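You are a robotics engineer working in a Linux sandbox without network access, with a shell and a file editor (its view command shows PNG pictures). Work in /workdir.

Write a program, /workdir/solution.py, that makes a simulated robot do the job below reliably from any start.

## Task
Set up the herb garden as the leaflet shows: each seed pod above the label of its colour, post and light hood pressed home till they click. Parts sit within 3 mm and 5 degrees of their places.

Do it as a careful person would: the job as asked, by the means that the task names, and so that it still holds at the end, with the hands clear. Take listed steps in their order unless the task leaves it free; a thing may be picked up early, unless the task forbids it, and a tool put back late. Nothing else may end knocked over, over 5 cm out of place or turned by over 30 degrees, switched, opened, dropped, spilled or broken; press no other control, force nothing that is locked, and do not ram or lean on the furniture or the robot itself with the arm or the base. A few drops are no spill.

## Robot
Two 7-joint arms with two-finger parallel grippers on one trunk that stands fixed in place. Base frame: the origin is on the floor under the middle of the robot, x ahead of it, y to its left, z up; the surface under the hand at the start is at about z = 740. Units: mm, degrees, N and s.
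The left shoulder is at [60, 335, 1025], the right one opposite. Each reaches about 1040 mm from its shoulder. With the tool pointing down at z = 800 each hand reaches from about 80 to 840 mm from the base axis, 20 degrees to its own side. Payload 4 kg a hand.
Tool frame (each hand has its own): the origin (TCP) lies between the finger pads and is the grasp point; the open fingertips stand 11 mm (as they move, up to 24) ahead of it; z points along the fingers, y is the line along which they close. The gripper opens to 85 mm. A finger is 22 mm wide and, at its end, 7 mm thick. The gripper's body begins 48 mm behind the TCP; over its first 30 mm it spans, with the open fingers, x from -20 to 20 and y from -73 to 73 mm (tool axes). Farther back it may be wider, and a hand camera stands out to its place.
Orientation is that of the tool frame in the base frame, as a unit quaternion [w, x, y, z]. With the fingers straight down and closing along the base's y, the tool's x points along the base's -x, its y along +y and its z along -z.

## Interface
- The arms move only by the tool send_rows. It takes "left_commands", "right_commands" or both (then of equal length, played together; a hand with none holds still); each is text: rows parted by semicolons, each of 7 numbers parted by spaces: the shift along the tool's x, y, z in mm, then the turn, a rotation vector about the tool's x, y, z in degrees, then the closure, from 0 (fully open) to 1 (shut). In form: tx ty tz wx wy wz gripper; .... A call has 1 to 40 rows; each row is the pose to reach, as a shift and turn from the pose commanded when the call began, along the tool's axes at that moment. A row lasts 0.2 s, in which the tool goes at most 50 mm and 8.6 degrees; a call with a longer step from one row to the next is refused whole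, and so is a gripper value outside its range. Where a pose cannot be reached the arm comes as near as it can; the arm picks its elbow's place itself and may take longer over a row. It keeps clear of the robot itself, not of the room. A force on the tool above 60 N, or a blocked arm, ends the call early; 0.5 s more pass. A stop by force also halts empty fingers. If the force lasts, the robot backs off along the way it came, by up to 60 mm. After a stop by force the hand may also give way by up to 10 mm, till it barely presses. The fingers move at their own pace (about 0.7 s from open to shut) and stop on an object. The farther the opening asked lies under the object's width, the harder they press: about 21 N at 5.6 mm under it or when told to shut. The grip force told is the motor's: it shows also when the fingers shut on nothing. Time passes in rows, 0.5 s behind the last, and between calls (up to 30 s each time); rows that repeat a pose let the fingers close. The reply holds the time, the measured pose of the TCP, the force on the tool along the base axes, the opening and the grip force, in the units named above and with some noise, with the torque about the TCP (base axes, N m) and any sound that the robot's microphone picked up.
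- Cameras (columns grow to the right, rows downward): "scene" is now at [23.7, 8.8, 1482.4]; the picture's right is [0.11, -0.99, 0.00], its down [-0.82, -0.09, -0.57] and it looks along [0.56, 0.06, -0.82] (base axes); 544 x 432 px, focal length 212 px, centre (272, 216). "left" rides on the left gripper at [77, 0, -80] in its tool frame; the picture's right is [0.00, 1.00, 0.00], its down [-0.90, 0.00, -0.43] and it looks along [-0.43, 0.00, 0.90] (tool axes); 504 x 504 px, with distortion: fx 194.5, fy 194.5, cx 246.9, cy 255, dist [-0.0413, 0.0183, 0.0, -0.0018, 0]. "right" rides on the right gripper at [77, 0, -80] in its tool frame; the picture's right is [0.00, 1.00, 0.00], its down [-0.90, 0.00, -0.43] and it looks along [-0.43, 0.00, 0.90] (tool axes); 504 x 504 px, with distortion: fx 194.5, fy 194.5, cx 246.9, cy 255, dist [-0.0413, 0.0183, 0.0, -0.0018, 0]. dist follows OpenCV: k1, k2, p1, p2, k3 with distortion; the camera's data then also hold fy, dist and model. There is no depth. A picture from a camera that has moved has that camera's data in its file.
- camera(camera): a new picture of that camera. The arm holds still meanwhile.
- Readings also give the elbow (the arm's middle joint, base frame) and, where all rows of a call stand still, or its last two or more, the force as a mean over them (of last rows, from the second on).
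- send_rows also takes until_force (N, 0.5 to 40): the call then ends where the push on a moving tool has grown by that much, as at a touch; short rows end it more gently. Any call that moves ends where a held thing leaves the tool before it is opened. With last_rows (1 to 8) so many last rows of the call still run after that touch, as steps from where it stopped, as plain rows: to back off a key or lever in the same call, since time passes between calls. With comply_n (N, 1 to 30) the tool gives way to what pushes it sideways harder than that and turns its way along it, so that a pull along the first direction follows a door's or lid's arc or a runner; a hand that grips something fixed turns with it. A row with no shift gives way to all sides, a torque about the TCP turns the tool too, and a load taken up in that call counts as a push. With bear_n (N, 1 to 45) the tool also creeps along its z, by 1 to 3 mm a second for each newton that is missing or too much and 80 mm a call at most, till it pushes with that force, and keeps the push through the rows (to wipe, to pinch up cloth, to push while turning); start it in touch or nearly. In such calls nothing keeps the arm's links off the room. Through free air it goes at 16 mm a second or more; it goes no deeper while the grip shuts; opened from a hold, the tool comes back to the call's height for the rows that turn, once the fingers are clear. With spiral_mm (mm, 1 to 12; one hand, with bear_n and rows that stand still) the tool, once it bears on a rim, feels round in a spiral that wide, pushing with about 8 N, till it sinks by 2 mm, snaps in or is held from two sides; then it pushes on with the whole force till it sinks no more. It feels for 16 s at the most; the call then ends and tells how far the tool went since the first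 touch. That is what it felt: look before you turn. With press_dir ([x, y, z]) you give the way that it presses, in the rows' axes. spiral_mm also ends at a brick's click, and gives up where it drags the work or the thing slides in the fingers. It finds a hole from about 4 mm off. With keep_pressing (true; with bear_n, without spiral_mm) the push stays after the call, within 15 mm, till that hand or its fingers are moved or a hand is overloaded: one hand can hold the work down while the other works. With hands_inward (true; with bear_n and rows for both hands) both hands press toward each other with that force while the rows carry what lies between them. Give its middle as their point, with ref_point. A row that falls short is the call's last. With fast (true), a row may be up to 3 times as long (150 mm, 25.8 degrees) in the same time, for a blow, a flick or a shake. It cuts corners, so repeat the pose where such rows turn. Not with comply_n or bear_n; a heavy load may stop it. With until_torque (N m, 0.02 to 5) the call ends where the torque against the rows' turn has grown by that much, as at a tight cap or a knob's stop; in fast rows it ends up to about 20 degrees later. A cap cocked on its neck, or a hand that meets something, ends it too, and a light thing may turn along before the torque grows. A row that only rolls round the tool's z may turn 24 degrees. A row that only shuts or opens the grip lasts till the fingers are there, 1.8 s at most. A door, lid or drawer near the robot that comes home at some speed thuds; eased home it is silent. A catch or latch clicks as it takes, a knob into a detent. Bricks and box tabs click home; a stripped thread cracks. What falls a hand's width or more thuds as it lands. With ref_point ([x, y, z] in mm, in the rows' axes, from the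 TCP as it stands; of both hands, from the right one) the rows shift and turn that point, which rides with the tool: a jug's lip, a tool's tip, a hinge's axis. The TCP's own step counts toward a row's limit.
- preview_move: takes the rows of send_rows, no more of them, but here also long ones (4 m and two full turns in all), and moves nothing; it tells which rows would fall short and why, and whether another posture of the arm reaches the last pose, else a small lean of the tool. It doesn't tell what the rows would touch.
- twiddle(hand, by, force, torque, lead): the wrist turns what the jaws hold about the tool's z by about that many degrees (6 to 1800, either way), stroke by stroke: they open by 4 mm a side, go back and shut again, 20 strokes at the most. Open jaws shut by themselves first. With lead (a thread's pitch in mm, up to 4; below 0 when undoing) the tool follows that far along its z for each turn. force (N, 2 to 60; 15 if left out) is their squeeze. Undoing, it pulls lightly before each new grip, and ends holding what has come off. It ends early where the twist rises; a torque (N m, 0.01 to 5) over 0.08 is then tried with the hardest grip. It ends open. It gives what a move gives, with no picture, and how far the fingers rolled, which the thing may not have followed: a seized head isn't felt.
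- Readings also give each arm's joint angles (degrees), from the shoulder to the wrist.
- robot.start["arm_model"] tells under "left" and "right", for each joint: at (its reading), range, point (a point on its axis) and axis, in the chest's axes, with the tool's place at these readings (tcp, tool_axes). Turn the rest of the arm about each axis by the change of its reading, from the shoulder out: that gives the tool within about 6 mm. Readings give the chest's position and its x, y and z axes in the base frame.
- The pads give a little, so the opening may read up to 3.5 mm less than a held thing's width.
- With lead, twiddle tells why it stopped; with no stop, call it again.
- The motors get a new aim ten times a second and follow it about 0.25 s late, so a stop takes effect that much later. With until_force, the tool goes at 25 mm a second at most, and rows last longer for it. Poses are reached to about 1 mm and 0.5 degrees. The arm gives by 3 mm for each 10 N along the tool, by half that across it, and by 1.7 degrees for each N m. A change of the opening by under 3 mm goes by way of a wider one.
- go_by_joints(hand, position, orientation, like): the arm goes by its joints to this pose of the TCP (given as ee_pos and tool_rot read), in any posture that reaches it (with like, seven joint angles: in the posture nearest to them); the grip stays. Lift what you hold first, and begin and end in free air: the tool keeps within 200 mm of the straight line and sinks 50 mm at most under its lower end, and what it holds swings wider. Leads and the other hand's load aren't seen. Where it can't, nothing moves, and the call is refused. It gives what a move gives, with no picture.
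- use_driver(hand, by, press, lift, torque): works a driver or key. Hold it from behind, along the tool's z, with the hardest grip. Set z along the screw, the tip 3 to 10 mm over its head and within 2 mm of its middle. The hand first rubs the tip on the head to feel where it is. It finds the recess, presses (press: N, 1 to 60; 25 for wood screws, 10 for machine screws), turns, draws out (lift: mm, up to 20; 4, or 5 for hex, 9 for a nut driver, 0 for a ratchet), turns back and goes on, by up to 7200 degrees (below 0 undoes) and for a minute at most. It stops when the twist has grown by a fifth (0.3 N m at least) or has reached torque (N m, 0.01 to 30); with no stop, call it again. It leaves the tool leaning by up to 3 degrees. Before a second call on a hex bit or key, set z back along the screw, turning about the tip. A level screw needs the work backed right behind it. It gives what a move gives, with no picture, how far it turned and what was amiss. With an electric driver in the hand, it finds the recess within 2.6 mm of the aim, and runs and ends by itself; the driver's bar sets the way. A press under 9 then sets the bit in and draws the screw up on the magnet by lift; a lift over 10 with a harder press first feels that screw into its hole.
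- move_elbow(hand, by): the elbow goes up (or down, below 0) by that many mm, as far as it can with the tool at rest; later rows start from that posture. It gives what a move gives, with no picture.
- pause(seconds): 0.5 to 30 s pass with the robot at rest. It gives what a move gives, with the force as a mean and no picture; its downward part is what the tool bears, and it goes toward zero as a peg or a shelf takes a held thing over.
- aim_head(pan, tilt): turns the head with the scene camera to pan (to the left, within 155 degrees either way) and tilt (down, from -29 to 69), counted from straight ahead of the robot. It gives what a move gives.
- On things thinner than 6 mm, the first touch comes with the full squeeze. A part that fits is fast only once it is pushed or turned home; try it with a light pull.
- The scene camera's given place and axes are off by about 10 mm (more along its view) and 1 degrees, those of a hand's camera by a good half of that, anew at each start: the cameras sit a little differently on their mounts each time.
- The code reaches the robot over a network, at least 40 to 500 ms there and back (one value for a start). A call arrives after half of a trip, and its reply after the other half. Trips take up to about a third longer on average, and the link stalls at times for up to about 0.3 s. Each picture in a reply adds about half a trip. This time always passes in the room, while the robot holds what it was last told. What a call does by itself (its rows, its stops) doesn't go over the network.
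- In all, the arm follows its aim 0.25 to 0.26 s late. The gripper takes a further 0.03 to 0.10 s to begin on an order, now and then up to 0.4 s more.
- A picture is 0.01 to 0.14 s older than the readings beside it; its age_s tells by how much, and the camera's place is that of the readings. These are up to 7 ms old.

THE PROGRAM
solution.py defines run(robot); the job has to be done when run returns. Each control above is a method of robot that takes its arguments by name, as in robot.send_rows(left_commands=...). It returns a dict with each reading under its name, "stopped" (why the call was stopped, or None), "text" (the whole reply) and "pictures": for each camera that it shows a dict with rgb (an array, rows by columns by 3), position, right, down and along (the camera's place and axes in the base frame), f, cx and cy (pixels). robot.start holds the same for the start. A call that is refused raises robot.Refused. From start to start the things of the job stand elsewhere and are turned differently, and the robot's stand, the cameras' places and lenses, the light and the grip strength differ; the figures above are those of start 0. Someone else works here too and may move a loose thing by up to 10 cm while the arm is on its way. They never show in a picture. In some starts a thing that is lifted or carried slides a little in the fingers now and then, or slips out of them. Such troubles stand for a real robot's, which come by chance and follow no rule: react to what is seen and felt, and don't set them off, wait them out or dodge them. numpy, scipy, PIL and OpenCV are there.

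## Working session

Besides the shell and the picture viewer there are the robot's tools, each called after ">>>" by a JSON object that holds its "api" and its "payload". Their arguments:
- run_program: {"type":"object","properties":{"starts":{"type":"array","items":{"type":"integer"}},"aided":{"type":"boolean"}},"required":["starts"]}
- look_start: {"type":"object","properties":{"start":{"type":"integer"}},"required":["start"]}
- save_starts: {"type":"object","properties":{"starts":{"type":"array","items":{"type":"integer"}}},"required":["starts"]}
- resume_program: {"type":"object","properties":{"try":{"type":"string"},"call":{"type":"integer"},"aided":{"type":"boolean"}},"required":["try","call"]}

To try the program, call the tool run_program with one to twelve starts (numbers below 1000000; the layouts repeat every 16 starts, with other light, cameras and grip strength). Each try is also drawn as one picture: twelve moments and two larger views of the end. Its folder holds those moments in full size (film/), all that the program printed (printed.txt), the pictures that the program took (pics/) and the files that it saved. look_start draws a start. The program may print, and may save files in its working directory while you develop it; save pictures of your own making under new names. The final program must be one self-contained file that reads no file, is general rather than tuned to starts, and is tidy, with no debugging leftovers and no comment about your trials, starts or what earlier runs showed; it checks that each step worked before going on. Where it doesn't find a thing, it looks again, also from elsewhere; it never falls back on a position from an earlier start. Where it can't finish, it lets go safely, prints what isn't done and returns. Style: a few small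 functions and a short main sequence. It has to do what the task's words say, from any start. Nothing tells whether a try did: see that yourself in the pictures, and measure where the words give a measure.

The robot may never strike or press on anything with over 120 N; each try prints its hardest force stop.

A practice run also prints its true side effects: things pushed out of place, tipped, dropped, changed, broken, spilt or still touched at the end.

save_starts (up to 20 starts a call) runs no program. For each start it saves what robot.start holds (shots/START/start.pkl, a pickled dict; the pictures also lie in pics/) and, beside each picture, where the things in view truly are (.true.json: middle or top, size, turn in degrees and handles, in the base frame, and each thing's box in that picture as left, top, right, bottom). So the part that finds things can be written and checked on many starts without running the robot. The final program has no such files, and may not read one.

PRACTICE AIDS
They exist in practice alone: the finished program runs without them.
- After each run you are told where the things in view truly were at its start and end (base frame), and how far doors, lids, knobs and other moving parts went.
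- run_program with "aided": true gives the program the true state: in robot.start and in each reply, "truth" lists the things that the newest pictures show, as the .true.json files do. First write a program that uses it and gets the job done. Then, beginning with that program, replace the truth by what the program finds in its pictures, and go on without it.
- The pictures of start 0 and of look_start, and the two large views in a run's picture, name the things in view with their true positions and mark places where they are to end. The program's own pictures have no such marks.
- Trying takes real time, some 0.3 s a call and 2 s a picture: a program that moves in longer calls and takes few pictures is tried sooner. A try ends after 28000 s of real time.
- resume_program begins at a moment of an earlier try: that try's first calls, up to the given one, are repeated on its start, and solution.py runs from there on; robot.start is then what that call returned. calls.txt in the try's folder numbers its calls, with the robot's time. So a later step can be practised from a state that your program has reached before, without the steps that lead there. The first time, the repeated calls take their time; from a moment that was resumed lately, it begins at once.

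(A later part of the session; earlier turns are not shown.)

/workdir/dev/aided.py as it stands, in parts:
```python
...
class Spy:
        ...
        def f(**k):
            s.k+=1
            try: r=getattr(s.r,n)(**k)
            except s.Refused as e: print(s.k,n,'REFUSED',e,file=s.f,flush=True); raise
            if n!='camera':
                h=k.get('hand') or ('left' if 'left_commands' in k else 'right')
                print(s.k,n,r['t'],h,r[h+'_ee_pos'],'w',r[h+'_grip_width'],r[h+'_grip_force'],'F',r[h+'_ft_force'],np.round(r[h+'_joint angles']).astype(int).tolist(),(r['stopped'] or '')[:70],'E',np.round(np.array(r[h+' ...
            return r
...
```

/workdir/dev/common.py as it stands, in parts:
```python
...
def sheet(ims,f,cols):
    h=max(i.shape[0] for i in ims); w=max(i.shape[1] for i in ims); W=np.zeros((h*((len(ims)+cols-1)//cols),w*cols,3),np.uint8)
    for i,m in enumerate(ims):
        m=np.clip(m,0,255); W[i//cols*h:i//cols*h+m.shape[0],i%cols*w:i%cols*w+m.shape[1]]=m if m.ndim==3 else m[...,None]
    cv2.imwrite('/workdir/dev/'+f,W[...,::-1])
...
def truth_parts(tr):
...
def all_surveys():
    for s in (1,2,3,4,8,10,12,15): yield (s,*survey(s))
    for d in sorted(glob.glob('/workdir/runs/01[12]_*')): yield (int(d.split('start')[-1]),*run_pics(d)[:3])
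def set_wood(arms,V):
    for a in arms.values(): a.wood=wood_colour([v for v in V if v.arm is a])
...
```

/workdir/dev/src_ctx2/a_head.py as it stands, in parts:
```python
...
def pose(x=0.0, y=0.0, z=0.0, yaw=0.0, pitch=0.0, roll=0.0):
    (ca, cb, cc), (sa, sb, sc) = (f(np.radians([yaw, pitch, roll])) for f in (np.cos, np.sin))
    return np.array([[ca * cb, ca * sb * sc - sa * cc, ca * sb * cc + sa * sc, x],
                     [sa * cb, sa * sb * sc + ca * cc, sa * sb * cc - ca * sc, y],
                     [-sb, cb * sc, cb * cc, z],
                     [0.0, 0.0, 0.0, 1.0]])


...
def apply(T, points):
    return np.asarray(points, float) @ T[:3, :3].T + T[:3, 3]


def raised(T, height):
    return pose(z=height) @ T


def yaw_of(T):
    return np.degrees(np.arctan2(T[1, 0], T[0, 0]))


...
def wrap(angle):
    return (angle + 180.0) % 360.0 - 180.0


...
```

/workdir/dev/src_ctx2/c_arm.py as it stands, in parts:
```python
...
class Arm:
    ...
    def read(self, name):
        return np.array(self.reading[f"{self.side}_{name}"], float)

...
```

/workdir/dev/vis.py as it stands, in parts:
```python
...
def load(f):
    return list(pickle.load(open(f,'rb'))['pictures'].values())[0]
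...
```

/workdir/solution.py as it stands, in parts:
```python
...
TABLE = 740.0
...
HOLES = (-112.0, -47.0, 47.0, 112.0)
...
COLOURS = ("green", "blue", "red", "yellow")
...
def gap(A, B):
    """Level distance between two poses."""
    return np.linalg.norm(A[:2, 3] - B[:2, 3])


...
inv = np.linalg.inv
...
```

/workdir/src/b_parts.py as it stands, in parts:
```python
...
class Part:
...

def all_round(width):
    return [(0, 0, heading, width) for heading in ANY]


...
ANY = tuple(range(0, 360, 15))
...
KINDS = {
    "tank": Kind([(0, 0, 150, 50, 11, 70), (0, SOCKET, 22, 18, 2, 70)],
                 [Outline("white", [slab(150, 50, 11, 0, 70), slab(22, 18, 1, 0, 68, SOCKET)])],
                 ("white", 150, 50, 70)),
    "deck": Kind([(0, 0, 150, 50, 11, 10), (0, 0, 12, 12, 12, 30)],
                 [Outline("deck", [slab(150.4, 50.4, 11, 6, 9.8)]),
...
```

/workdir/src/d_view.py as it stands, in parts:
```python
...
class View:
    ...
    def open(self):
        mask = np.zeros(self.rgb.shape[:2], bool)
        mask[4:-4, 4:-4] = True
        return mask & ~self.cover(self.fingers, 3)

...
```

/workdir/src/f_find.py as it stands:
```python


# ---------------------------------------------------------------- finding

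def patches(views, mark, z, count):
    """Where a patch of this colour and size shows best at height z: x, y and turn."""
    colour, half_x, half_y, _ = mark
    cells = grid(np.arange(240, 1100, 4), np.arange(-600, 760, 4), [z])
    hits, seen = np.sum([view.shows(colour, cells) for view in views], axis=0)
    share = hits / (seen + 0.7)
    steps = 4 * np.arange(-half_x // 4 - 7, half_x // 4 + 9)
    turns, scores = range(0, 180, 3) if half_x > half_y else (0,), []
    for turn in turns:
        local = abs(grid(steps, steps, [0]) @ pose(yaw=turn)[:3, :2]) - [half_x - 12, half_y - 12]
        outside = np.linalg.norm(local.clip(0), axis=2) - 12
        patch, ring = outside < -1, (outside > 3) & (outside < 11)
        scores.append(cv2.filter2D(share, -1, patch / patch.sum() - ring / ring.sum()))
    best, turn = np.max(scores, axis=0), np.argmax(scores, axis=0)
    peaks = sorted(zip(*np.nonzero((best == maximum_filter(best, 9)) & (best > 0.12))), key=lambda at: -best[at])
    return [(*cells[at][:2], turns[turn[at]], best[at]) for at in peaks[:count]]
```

```bash
cd /workdir && python3 - <<'EOF'
p='src/f_find.py'; s=open(p).read()
s=s.replace("steps = 4 * np.arange(-half_x // 4 - 7, half_x // 4 + 9)","steps = 4 * np.arange(-(half_x // 4) - 5, half_x // 4 + 6)").replace("seen + 0.7","seen + 1.0")
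s+='''

def find(views, name, count, known=(), level=TABLE, fallen=False):
    """The likeliest parts of one kind that rest on this level, clear of the known ones."""
    kind, found = KINDS[name], []
    hiding = [piece for part in known if part.foot > level - 5 for piece in part.pieces]
    for pitch, roll in [(0, 0), *kind.falls * fallen]:
        rest = pose(pitch=pitch, roll=roll)
        rest = raised(rest, level - Part(name, rest).foot)
        mark = apply(rest, [0, 0, kind.mark[3]])
        oblong = kind.mark[1] > kind.mark[2]
        yaws = (0, 180) if oblong else (0,) if kind.turns == ANY and pitch % 180 == 0 else ANY[::2]
        for x, y, turn, clearness in patches(views, kind.mark, mark[2], count + 4):
            if room([[x, y, mark[2]]], known)[0] < 6:
                continue
            tries = [Part(name, pose(x, y, 0, turn + yaw) @ pose(*-mark[:2]) @ rest) for yaw in yaws]
            support = fit(views, tries, STANDING, hiding, reaches=(6, 4, 2))
            found.append((support.max(), clearness, tries[support.argmax()]))
    return sorted(found, key=lambda entry: -entry[0] * entry[1] ** 0.5)
'''
open(p,'w').write(s)
p='src/b_parts.py'; s=open(p).read()
s=s.replace('''def all_round(width):''','''def room(points, parts):
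    """Distance of each point from the nearest of these parts."""
    nearest = np.full(len(points), 99.0)
    for part in parts:
        local = apply(inv(part.T), points)
        for x, y, half_x, half_y, radius, top in part.kind.blocks:
            side = np.linalg.norm((abs(local[:, :2] - [x, y]) - [half_x - radius, half_y - radius]).clip(0), axis=1)
            above = abs(local[:, 2] - top / 2) - top / 2
            nearest = np.minimum(nearest, np.hypot((side - radius).clip(0), above.clip(0)))
    return nearest


def all_round(width):''')
open(p,'w').write(s)
EOF
cd dev && cat > t16.py <<'EOF'
from common import *
import collections
np.set_printoptions(suppress=True,linewidth=220,precision=2)
for s,arms,V,tr in all_surveys():
    if s%2!=int(sys.argv[1]): continue
    set_wood(arms,V); P=truth_parts(tr); out=[]; t0=time.time(); known=[]
    def do(n,c):
        F=find(V,n,c,known); T=[p for p in P if p.name==n]
        e=max(min(gap(f[2].T,p.T)+(abs(wrap(len(p.kind.turns)*yaw_of(inv(p.T)@f[2].T)))/3 if len(p.kind.turns)<3 else 0) for f in F[:c]) for p in T)
        out.append(f'{n[:4]} {e:.0f} {min(f[0] for f in F[:c]):.2f}/{max([f[0] for f in F[c:]]+[0]):.2f}'.replace('0.','.')); known.extend(f[2] for f in F[:c])
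    for n in('deck','tank','hood'): do(n,1)
    fit(V,known,STANDING,arms=list(arms.values()),reaches=(8,5,3,2)); known=[]; out.append('')
    for n in('deck','tank','hood','post',*COLOURS,'pot','dome'): do(n,4 if n in('pot','dome') else 1)
    print(s,'|'.join(out),round(time.time()-t0,1))
EOF
export OMP_NUM_THREADS=1 OPENBLAS_NUM_THREADS=1; (python3 t16.py 0 > o0.txt & python3 t16.py 1 > o1.txt; wait); cat o0.txt o1.txt
```

```text
2 deck 7 .18/.06|tank 7 .39/.14|hood 8 .36/.29||deck 1 .79/.13|tank 1 .70/.54|hood 2 .85/.16|post 2 .50/.28|gree 2 .78/.25|blue 2 .78/.11|red 1 .79/.08|yell 1 .72/.15|pot 2 .62/.30|dome 3 .44/.28 9.8
4 deck 7 .28/.08|tank 4 .45/.44|hood 7 .56/.26||deck 3 .84/.12|tank 1 .62/.29|hood 1 .88/.18|post 1 .40/.25|gree 1 .72/.29|blue 2 .70/.17|red 1 .73/.12|yell 1 .73/.14|pot 2 .55/.25|dome 2 .49/.00 9.6
8 deck 5 .49/.07|tank 4 .40/.15|hood 4 .40/.25||deck 4 .72/.39|tank 1 .65/.29|hood 1 .92/.15|post 3 .50/.27|gree 1 .95/.00|blue 1 .86/.00|red 2 .96/.00|yell 1 .67/.13|pot 2 .73/.25|dome 3 .54/.00 9.2
10 deck 6 .22/.14|tank 1 .45/.35|hood 5 .27/.27||deck 3 .73/.12|tank 1 .64/.27|hood 1 .92/.19|post 3 .62/.25|gree 1 .83/.35|blue 1 .72/.22|red 1 .85/.22|yell 1 .76/.16|pot 1 .65/.29|dome 3 .60/.00 10.0
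12 deck 6 .32/.07|tank 1 .42/.28|hood 7 .53/.17||deck 3 .83/.09|tank 1 .61/.11|hood 2 .89/.18|post 2 .58/.29|gree 1 .68/.00|blue 1 .74/.10|red 1 .74/.00|yell 2 .76/.15|pot 1 .50/.32|dome 3 .42/.00 9.5
24 deck 8 .42/.06|tank 4 .36/.15|hood 7 .27/.16||deck 4 .73/.38|tank 2 .74/.20|hood 1 .89/.15|post 3 .55/.32|gree 1 .88/.00|blue 1 .87/.12|red 1 .93/.00|yell 1 .74/.16|pot 3 .75/.18|dome 2 .60/.00 9.3
32 deck 7 .32/.10|tank 3 .36/.27|hood 8 .56/.23||deck 3 .83/.19|tank 1 .81/.48|hood 2 .89/.14|post 1 .52/.28|gree 0 .92/.36|blue 1 .69/.19|red 1 .96/.10|yell 1 .74/.14|pot 1 .70/.55|dome 3 .49/.00 9.0
34 deck 6 .19/.07|tank 9 .25/.11|hood 5 .33/.26||deck 3 .82/.12|tank 1 .56/.17|hood 0 .90/.14|post 4 .45/.21|gree 1 .74/.21|blue 3 .78/.17|red 1 .82/.11|yell 1 .71/.19|pot 1 .63/.30|dome 3 .42/.00 8.9
36 deck 5 .31/.08|tank 1 .40/.26|hood 9 .40/.26||deck 2 .88/.19|tank 1 .65/.33|hood 2 .88/.23|post 1 .48/.29|gree 2 .78/.18|blue 2 .82/.13|red 0 .67/.14|yell 2 .84/.21|pot 2 .58/.24|dome 4 .53/.29 9.3
38 deck 1 .49/.12|tank 2 .35/.24|hood 1 .56/.19||deck 3 .88/.18|tank 1 .65/.35|hood 2 .88/.22|post 2 .59/.22|gree 1 .74/.20|blue 1 .67/.08|red 1 .66/.00|yell 0 .75/.15|pot 2 .55/.35|dome 4 .51/.00 9.0
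42 deck 1 .47/.06|tank 1 .52/.12|hood 5 .37/.26||deck 2 .75/.08|tank 1 .65/.12|hood 1 .87/.25|post 2 .64/.26|gree 1 .85/.25|blue 0 .73/.20|red 1 .86/.26|yell 1 .77/.31|pot 2 .67/.35|dome 2 .53/.30 8.9
1 deck 1 .24/.07|tank 4 .29/.04|hood 4 .48/.25||deck 2 .75/.10|tank 1 .75/.14|hood 1 .88/.15|post 2 .47/.31|gree 1 .85/.00|blue 1 .72/.07|red 2 .83/.12|yell 1 .67/.20|pot 2 .71/.44|dome 2 .52/.00 9.7
3 deck 4 .36/.23|tank 2 .46/.26|hood 6 .56/.12||deck 3 .83/.39|tank 2 .58/.04|hood 3 .86/.13|post 5 .49/.27|gree 2 .72/.13|blue 2 .76/.29|red 2 .85/.31|yell 2 .66/.28|pot 3 .51/.35|dome 1 .39/.00 9.5
15 deck 7 .33/.16|tank 3 .26/.15|hood 1 .46/.29||deck 2 .80/.12|tank 1 .65/.10|hood 1 .88/.21|post 1 .65/.27|gree 2 .84/.24|blue 1 .73/.13|red 1 .85/.17|yell 1 .73/.13|pot 2 .66/.33|dome 2 .54/.00 9.5
17 deck 2 .44/.09|tank 4 .47/.19|hood 2 .77/.20||deck 2 .78/.10|tank 0 .77/.12|hood 1 .91/.17|post 2 .54/.31|gree 1 .92/.00|blue 1 .77/.20|red 1 .84/.12|yell 1 .70/.20|pot 2 .79/.32|dome 1 .51/.00 10.0
19 deck 10 .27/.08|tank 8 .37/.07|hood 8 .42/.26||deck 3 .89/.41|tank 2 .53/.09|hood 2 .84/.16|post 3 .45/.23|gree 1 .71/.24|blue 2 .71/.25|red 2 .86/.31|yell 1 .71/.23|pot 2 .55/.28|dome 3 .46/.00 9.7
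23 deck 6 .28/.05|tank 2 .35/.12|hood 4 .62/.24||deck 2 .76/.12|tank 0 .70/.10|hood 1 .87/.21|post 2 .55/.22|gree 2 .80/.22|blue 1 .80/.13|red 1 .86/.00|yell 0 .69/.00|pot 1 .72/.21|dome 2 .57/.24 8.9
37 deck 7 .16/.07|tank 9 .31/.23|hood 482 .40/.33||deck 4 .91/.20|tank 2 .66/.14|hood 2 .64/.20|post 3 .39/.22|gree 2 .56/.26|blue 3 .71/.19|red 2 .54/.07|yell 2 .59/.21|pot 3 .40/.21|dome 4 .41/.00 9.2
41 deck 3 .37/.20|tank 4 .41/.32|hood 4 .42/.25||deck 3 .83/.41|tank 1 .68/.43|hood 2 .90/.19|post 1 .50/.27|gree 2 .74/.29|blue 2 .70/.12|red 1 .75/.09|yell 1 .70/.10|pot 2 .59/.52|dome 4 .54/.18 9.0
43 deck 3 .35/.10|tank 4 .41/.11|hood 4 .38/.37||deck 2 .88/.13|tank 1 .57/.36|hood 2 .89/.21|post 2 .70/.31|gree 2 .79/.00|blue 1 .77/.00|red 0 .95/.11|yell 0 .75/.17|pot 2 .59/.36|dome 4 .43/.00 9.0
```

```bash
cd /workdir && cat dev/log.sh; for d in runs/01[12]_*; do echo "== $d"; awk '/^[a-z]/{n=$1} /!/{print n": "$0}' $d/log.txt | cut -c1-170 | grep -v felt; done; grep -h "  in " runs/01[12]_*/log.txt | tr '\n' ' ' | sed 's/  in //g' | fold -w 200 | head -20
```

```text
for d in "$@"; do echo == $d $(grep -c "^  after" $d/log.txt) placed; awk '/^[a-z]/{n=$1} /^  !/{print n,$0} /^  in/{s=s" "$2 substr($3,1,1)} /^  after/{gsub(/[][]/," "); if($2*$2+$3*$3>2.5||$4*$4>1||$5>1) print n,$0} END{print "short:",s}' $d/log.txt | cut -c1-400 | tr -s ' '; done
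== runs/011_start17
== runs/011_start19
== runs/011_start23
== runs/011_start24
== runs/012_start32
== runs/012_start34
== runs/012_start36
pot:   ! hover in hand [ 0.3 -0.2 -0.8] 2 8.0 8 w 39.6
pot:   ! above in hand [-0.4 -0.2 -1.4] 2 8.0 8 w 39.6
dome:   ! hover in hand [ 0.6  0.7 -3.3] 0 127.0 127 w 41.4
== runs/012_start37
red:   ! TROUBLE no grasp call 146
hood:   ! MOVED at look 64
== runs/012_start38
== runs/012_start41
blue:   ! TROUBLE it slipped out of the fingers call 133
blue:   ! now [('blue', [809.0, 247.0, 753.0], 90.0, 90)]
== runs/012_start42
pot:   ! hover in hand [-2.6 -0.3 -0.4] 1 32.0 48 w 39.5
red:   ! TROUBLE it slipped out of the fingers call 152
red:   ! now [('red', [626.0, 122.0, 763.0], 21.0, 0)]
== runs/012_start43
False short -0.1 [1.9 0.8 0.2] [] False short 6.3 [-0.8  0.8  1. ] [] False short 23.6 [ 1.   0.4 -0.9] [] False short 23.7 [ 0.   1.2 -0.2] [] False short 8.8 [-0.1  0.   1.2] [] False short 6.6 [ 0.
1 -0.6  0.7] [] False short 1.6 [0.1 0.5 1.5] [] False short 2.6 [-0.3 -0.3  0.7] [] False short 2.1 [-0.4 -0.9  0.8] [] False short -0.3 [ 0.2 -0.5  1.2] [] False short -0.3 [ 0.7 -0.1  0.4] [] False
 short -0.3 [ 0.3 -0.3 -0.1] [] False short 0.9 [ 0.1 -0.1  0.9] [] True short 0.7 [-3.7 -2.9 18.1] ['heard: snap'] True short 0.1 [-7.9  2.7 27. ] ['heard: snap'] False short 5.0 [ 0.7  0.1 -0.7] [] 
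False short 4.8 [0.1 0.8 1.5] [] False short 5.2 [ 0.5 -0.4  0.4] [] False short 23.7 [ 0.6  1.1 -0.4] [] True short -3.1 [-0.9  0.7 -0.6] [] False short 6.6 [-1.5 -0.4  1.8] [] False short 3.7 [-0.3 
-0.2  0.6] [] False short 2.3 [-0.4  0.2  0.1] [] True short -2.7 [ 0.4 -0.2 -0.2] [] False short 0.0 [-1.3  0.  -0.4] [] True short -0.3 [-0.3 -1.9  3. ] [] False short -0.2 [ 0.5 -0.5  1.3] [] True 
short -0.2 [-0.7 -1.3 19.4] ['heard: snap'] True short 0.3 [-6.1  3.4 31.5] ['heard: snap'] False short 0.1 [ 0.  -0.2 -0.2] [] False short 4.6 [0.7 1.1 1.1] [] False short 4.8 [ 0.9  0.2 -0.5] [] Fal
se short 9.0 [-0.4  0.4  0.1] [] False short 9.9 [0.9 0.6 0.3] [] False short 1.6 [-0.8 -0.4  0.8] [] False short 1.9 [-0.7 -0.1  0.6] [] False short 2.1 [-0.4 -0.6  0.3] [] False short 3.1 [-1.7 -0.7
  0.1] [] False short -0.4 [ 0.3 -0.1  0.3] [] False short 1.8 [ 0.7 -0.7  0.1] [] False short 0.7 [0.3 0.1 0.9] [] False short -0.1 [ 0.2 -0.4  0.4] [] True short 0.1 [-4.8 -0.7 18.4] ['heard: snap']
 True short -0.7 [-2.9  1.9 15.7] ['heard: snap'] False short 0.1 [-0.5  0.1  0.2] [] False short 7.4 [-0.2  0.7  1.7] [] False short 23.6 [0.9 0.2 0.8] [] False short 5.9 [-0.5  0.3 -0.2] [] False sh
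ort 4.8 [-1.1  0.7  1.6] [] False short 2.1 [-0.5  0.4  0.8] [] False short 4.0 [-0.4  0.   0.5] [] False short 2.3 [-1.  -0.7 -0.3] [] False short 0.9 [-1.   0.   0.2] [] False short 0.3 [ 0.1 -0.3  
0.2] [] False short -0.2 [-0.3  0.4  0.1] [] False short -0.2 [-0.2  0.2  0.4] [] False short -0.2 [-0.1 -0.5  1. ] [] True short -0.1 [-4.4 -4.4 22.6] ['heard: snap'] True short 0.1 [-3.5  4.8 19.8] 
['heard: snap'] 0.0  24.1  4.9  5.5  6.3  1.9  3.0  0.4  1.6  -0.2  -0.2  -0.6  -0.2  -0.1 snap 0.0 snap 2.2  4.5  4.2  4.4  23.8  1.3  2.3  2.2  2.6  -0.4  0.1  -0.5  -0.2  -0.3 snap 0.2 snap -0.0  2
3.5  5.6  4.8  23.5  3.1  2.3  2.0  3.2  -0.1  1.0  -0.3  -0.2  0.1 snap -0.4 snap 0.1  5.7  4.9  5.3  7.0  1.4  1.2  4.9  -0.3  -0.4  -0.5  -0.1  0.0 snap 0.0 snap 0.2  4.9  4.4  23.4  7.5  1.4  1.6 
 2.2  3.0  -0.3  -0.2  -0.2  -0.4  -0.1 snap -0.7 snap -0.2  5.8  4.8  4.5  6.2  1.3  -0.3  6.6  4.2  5.2  7.0  1.4  3.3  -0.0  4.1  5.7  5.9  7.9  5.9  4.2  2.8  2.7  -0.2  -0.4  -0.1  -0.2  0.0 snap
 0.3 snap 
```

```bash
cd /workdir && for d in runs/012_*; do awk '/^[a-z]/{n=$1} /^  after/{if(n=="deck"||n=="post"||n=="hood") printf "%s %s | ", n, $0} END{print ""}' $d/log.txt; done; grep -n "snap" runs/012_start32/spy.txt; grep -B3 -A4 "snap" runs/012_start32/spy.txt | cut -c1-200; cat runs/012_start32/printed.txt | head -30 | cut -c1-300
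cd dev; cat > t17.py <<'EOF'
from common import *
ims=[]
for d,fs in (('012_start37',('p070_post_above','p071_post_after','p076_hood_above','p077_hood_after')),('012_start32',('p*_deck_hover','p*_post_above','p*_hood_above','p*_hood_after'))):
    for f in fs:
        r=pickle.load(open(glob.glob(f'/workdir/runs/{d}/{f}.pkl')[0],'rb')); ims.append(list(r['pictures'].values())[0]['rgb']*1.3)
sheet([cv2.resize(i,(400,400)) for i in ims],'a.png',4)
r=pickle.load(open(glob.glob('/workdir/runs/012_start32/p*_stuck.pkl')[0],'rb')); print(r['readings']['text'])
for f in sorted(glob.glob('/workdir/runs/01[12]*/p*_stuck.pkl')):
    r=pickle.load(open(f,'rb')); s=list(r['pictures'])[0]; R=r['readings']; P=truth_parts(r['truth']); e=np.array(R[s+'_ee_pos'])
    p=min((p for p in P if p.name=='pot'),key=lambda p:np.linalg.norm(p.middle-e)); dk=[p for p in P if p.name=='deck'][0]
    H=apply(dk.T,[(u,0,0) for u in HOLES]); h=H[np.linalg.norm(H-p.middle,axis=1).argmin()]
    print(f[-40:],R[s+'_ft_force'],R[s+'_torque'],(p.middle-h)[:2].round(1),p.raw['tilt'])
EOF
python3 t17.py
```

```text
deck   after [-0.2 -0.1  0. ] 0 | post   after [-0.6  0.6  0. ] 0 | hood   after [-0.2  0.3  0. ] 0 | 
deck   after [ 0.2 -0.   0. ] 0 | post   after [-0.  -0.3  0. ] 0 | hood   after [0.6 0.9 0. ] 0 | 
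deck   after [ 0.1 -0.4  0. ] 0 | post   after [-0.5  0.2  0. ] 0 | hood   after [-0.6 -0.5  0. ] 0 | 
deck   after [ 0.4 -0.   0. ] 0 | post   after [-0.6  0.1  0. ] 0 | hood   after [ 0. -1.  0.] 0 | 
deck   after [0.3 0.  0. ] 0 | post   after [-0.2  0.   0. ] 0 | hood   after [-0.5 -1.   0. ] 0 | 
deck   after [-0.  0.  0.] 0 | 
deck   after [-0.2  0.3  0. ] 0 | 
deck   after [-0.3  1.   0. ] 0 | post   after [0.2 0.  0. ] 0 | hood   after [ 1.5 -0.   0. ] 0 | 
193:270 send_rows 427.9 right [616.1, 20.7, 939.7] w 17.8 22.7 F [-3.6, -2.5, 18.4] [22, 48, -2, 56, -19, 71, 79]  E [ 0.8  0.4 13.8] ['heard: snap']
207:289 send_rows 461.7 left [614.8, 25.4, 950.8] w 43.9 22.7 F [-5.0, 2.2, 17.9] [30, 46, 0, 55, 4, 75, -38]  E [ 0.7  0.3 14.2] ['heard: snap']
265 go_by_joints 420.6 right [615.0, 20.8, 1060.5] w 17.8 22.9 F [-0.5, -0.1, -0.7] [22, 47, -2, 36, -18, 91, 72]  E  
266 send_rows 421.8 right [614.6, 19.7, 1011.7] w 17.8 22.9 F [-0.1, 0.1, -1.4] [22, 46, -3, 46, -17, 82, 74]  E [-0.7 -0.6 -1.2] 
268 send_rows 422.8 right [613.5, 20.6, 987.0] w 17.8 23.1 F [-0.4, 0.4, -1.8] [22, 47, -3, 50, -17, 78, 76]  E [-1.8  0.3 -0.9] 
270 send_rows 427.9 right [616.1, 20.7, 939.7] w 17.8 22.7 F [-3.6, -2.5, 18.4] [22, 48, -2, 56, -19, 71, 79]  E [ 0.8  0.4 13.8] ['heard: snap']
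271 send_rows 428.9 right [616.4, 20.8, 939.7] w 17.8 22.1 F [-2.3, -0.5, 1.0] [22, 48, -2, 56, -19, 71, 79]  E [ 0.3  0.1 -0.5] 
272 send_rows 429.9 right [616.5, 20.8, 939.7] w 30.4 0.0 F [0.7, -0.3, -0.7] [22, 48, -2, 56, -19, 71, 79]  E [ 0.4  0.1 -0.5] 
273 send_rows 431.5 right [616.5, 21.7, 1000.0] w 30.4 0.1 F [-0.5, 0.0, 0.0] [22, 47, -2, 48, -18, 80, 76]  E [ 0.4  1.  -0.2] 
275 go_by_joints 435.5 right [329.7, -400.7, 1029.8] w 30.4 0.0 F [-0.1, -0.8, -0.4] [-10, -3, 5, 112, 0, 70, 15]  E  
--
284 go_by_joints 456.1 left [614.9, 24.7, 1009.8] w 43.9 22.8 F [0.5, 0.0, -0.6] [30, 45, -1, 46, 3, 85, -38]  E  
285 send_rows 457.0 left [614.6, 25.7, 1000.2] w 43.9 22.5 F [-0.8, 0.2, -0.9] [30, 45, -1, 48, 3, 84, -38]  E [0.5 0.6 0.6] 
287 send_rows 458.1 left [613.7, 26.2, 974.8] w 43.9 22.9 F [-0.6, 0.9, -0.4] [30, 45, -1, 52, 4, 79, -38]  E [-0.4  1.1  0.2] 
289 send_rows 461.7 left [614.8, 25.4, 950.8] w 43.9 22.7 F [-5.0, 2.2, 17.9] [30, 46, 0, 55, 4, 75, -38]  E [ 0.7  0.3 14.2] ['heard: snap']
290 send_rows 462.6 left [614.4, 25.9, 950.8] w 43.9 22.9 F [0.2, -1.7, -2.1] [30, 46, 0, 56, 4, 75, -38]  E [-0.4  0.5 -0.5] 
291 send_rows 463.6 left [614.5, 26.1, 950.8] w 56.2 0.0 F [1.1, 0.1, -0.8] [30, 46, 0, 56, 4, 75, -38]  E [-0.3  0.7 -0.5] 
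292 send_rows 465.4 left [614.9, 25.3, 1011.4] w 56.2 0.0 F [0.3, 0.4, 0.1] [30, 45, 0, 46, 3, 85, -38]  E [ 0.1 -0.1  0.1] 
294 send_rows 466.7 left [615.0, 25.4, 1011.5] w 85.2 0.1 F [0.4, -0.3, -0.6] [30, 45, 0, 46, 3, 85, -38]  E [0.2 0.  0.2] 
t: 87.8
left_ee_pos: [536.6, 128.0, 856.7]
left_tool_rot: [-0.018, 0.976, -0.198, -0.085]
left_ft_force: [-0.5, 0.3, 0.0]
left_torque: [0.03, -0.01, 0.0]
left_grip_width: 42.4
left_grip_force: 22.8
left_joint angles: [22.9, 45.5, 0.0, 74.8, 0.1, 69.8, 0.0]
left_elbow: [335.6, 215.6, 1321.1]
right_ee_pos: [330.2, -399.6, 1030.5]
right_tool_rot: [0.002, 1.0, 0.001, 0.0]
right_ft_force: [0.2, 0.8, 1.4]
right_torque: [0.0, 0.02, -0.01]
right_grip_width: 33.9
right_grip_force: 0.0
right_joint angles: [-7.5, -2.6, 6.7, 112.1, 0.6, 70.4, 14.0]
right_elbow: [41.3, -331.4, 1444.2]
left joints allow a turn about the tool's z of: [210.0, -210.0]
chest position: [0.1, 0.2, 1024.8]
chest axes: [[1.0, 0.0, 0.0], [0.0, 1.0, 0.0], [0.0, 0.0, 1.0]]
head pan, tilt: [7.2, 54.5]
stopped in row 6 (left hand): the force on the tool changed by as much as was asked; the commanded pose now lies on the row's line, as far along as the tool got
kdir/runs/012_start32/p016_pot_stuck.pkl [-0.5, 0.3, 0.0] [0.03, -0.01, 0.0] [0.6 0.8] 0
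kdir/runs/012_start34/p031_pot_stuck.pkl [-0.2, 0.2, -1.1] [-0.01, 0.03, 0.0] [ 0.8 -0.7] 0
kdir/runs/012_start36/p016_pot_stuck.pkl [0.3, 0.7, 0.3] [-0.03, -0.03, 0.01] [-0.  -0.8] 4
kdir/runs/012_start36/p032_pot_stuck.pkl [0.1, -0.4, 0.1] [0.03, -0.04, 0.02] [0.2 0.1] 2
kdir/runs/012_start38/p026_pot_stuck.pkl [0.7, 1.3, 0.3] [-0.03, 0.01, 0.03] [-0.2 -1. ] 2
```

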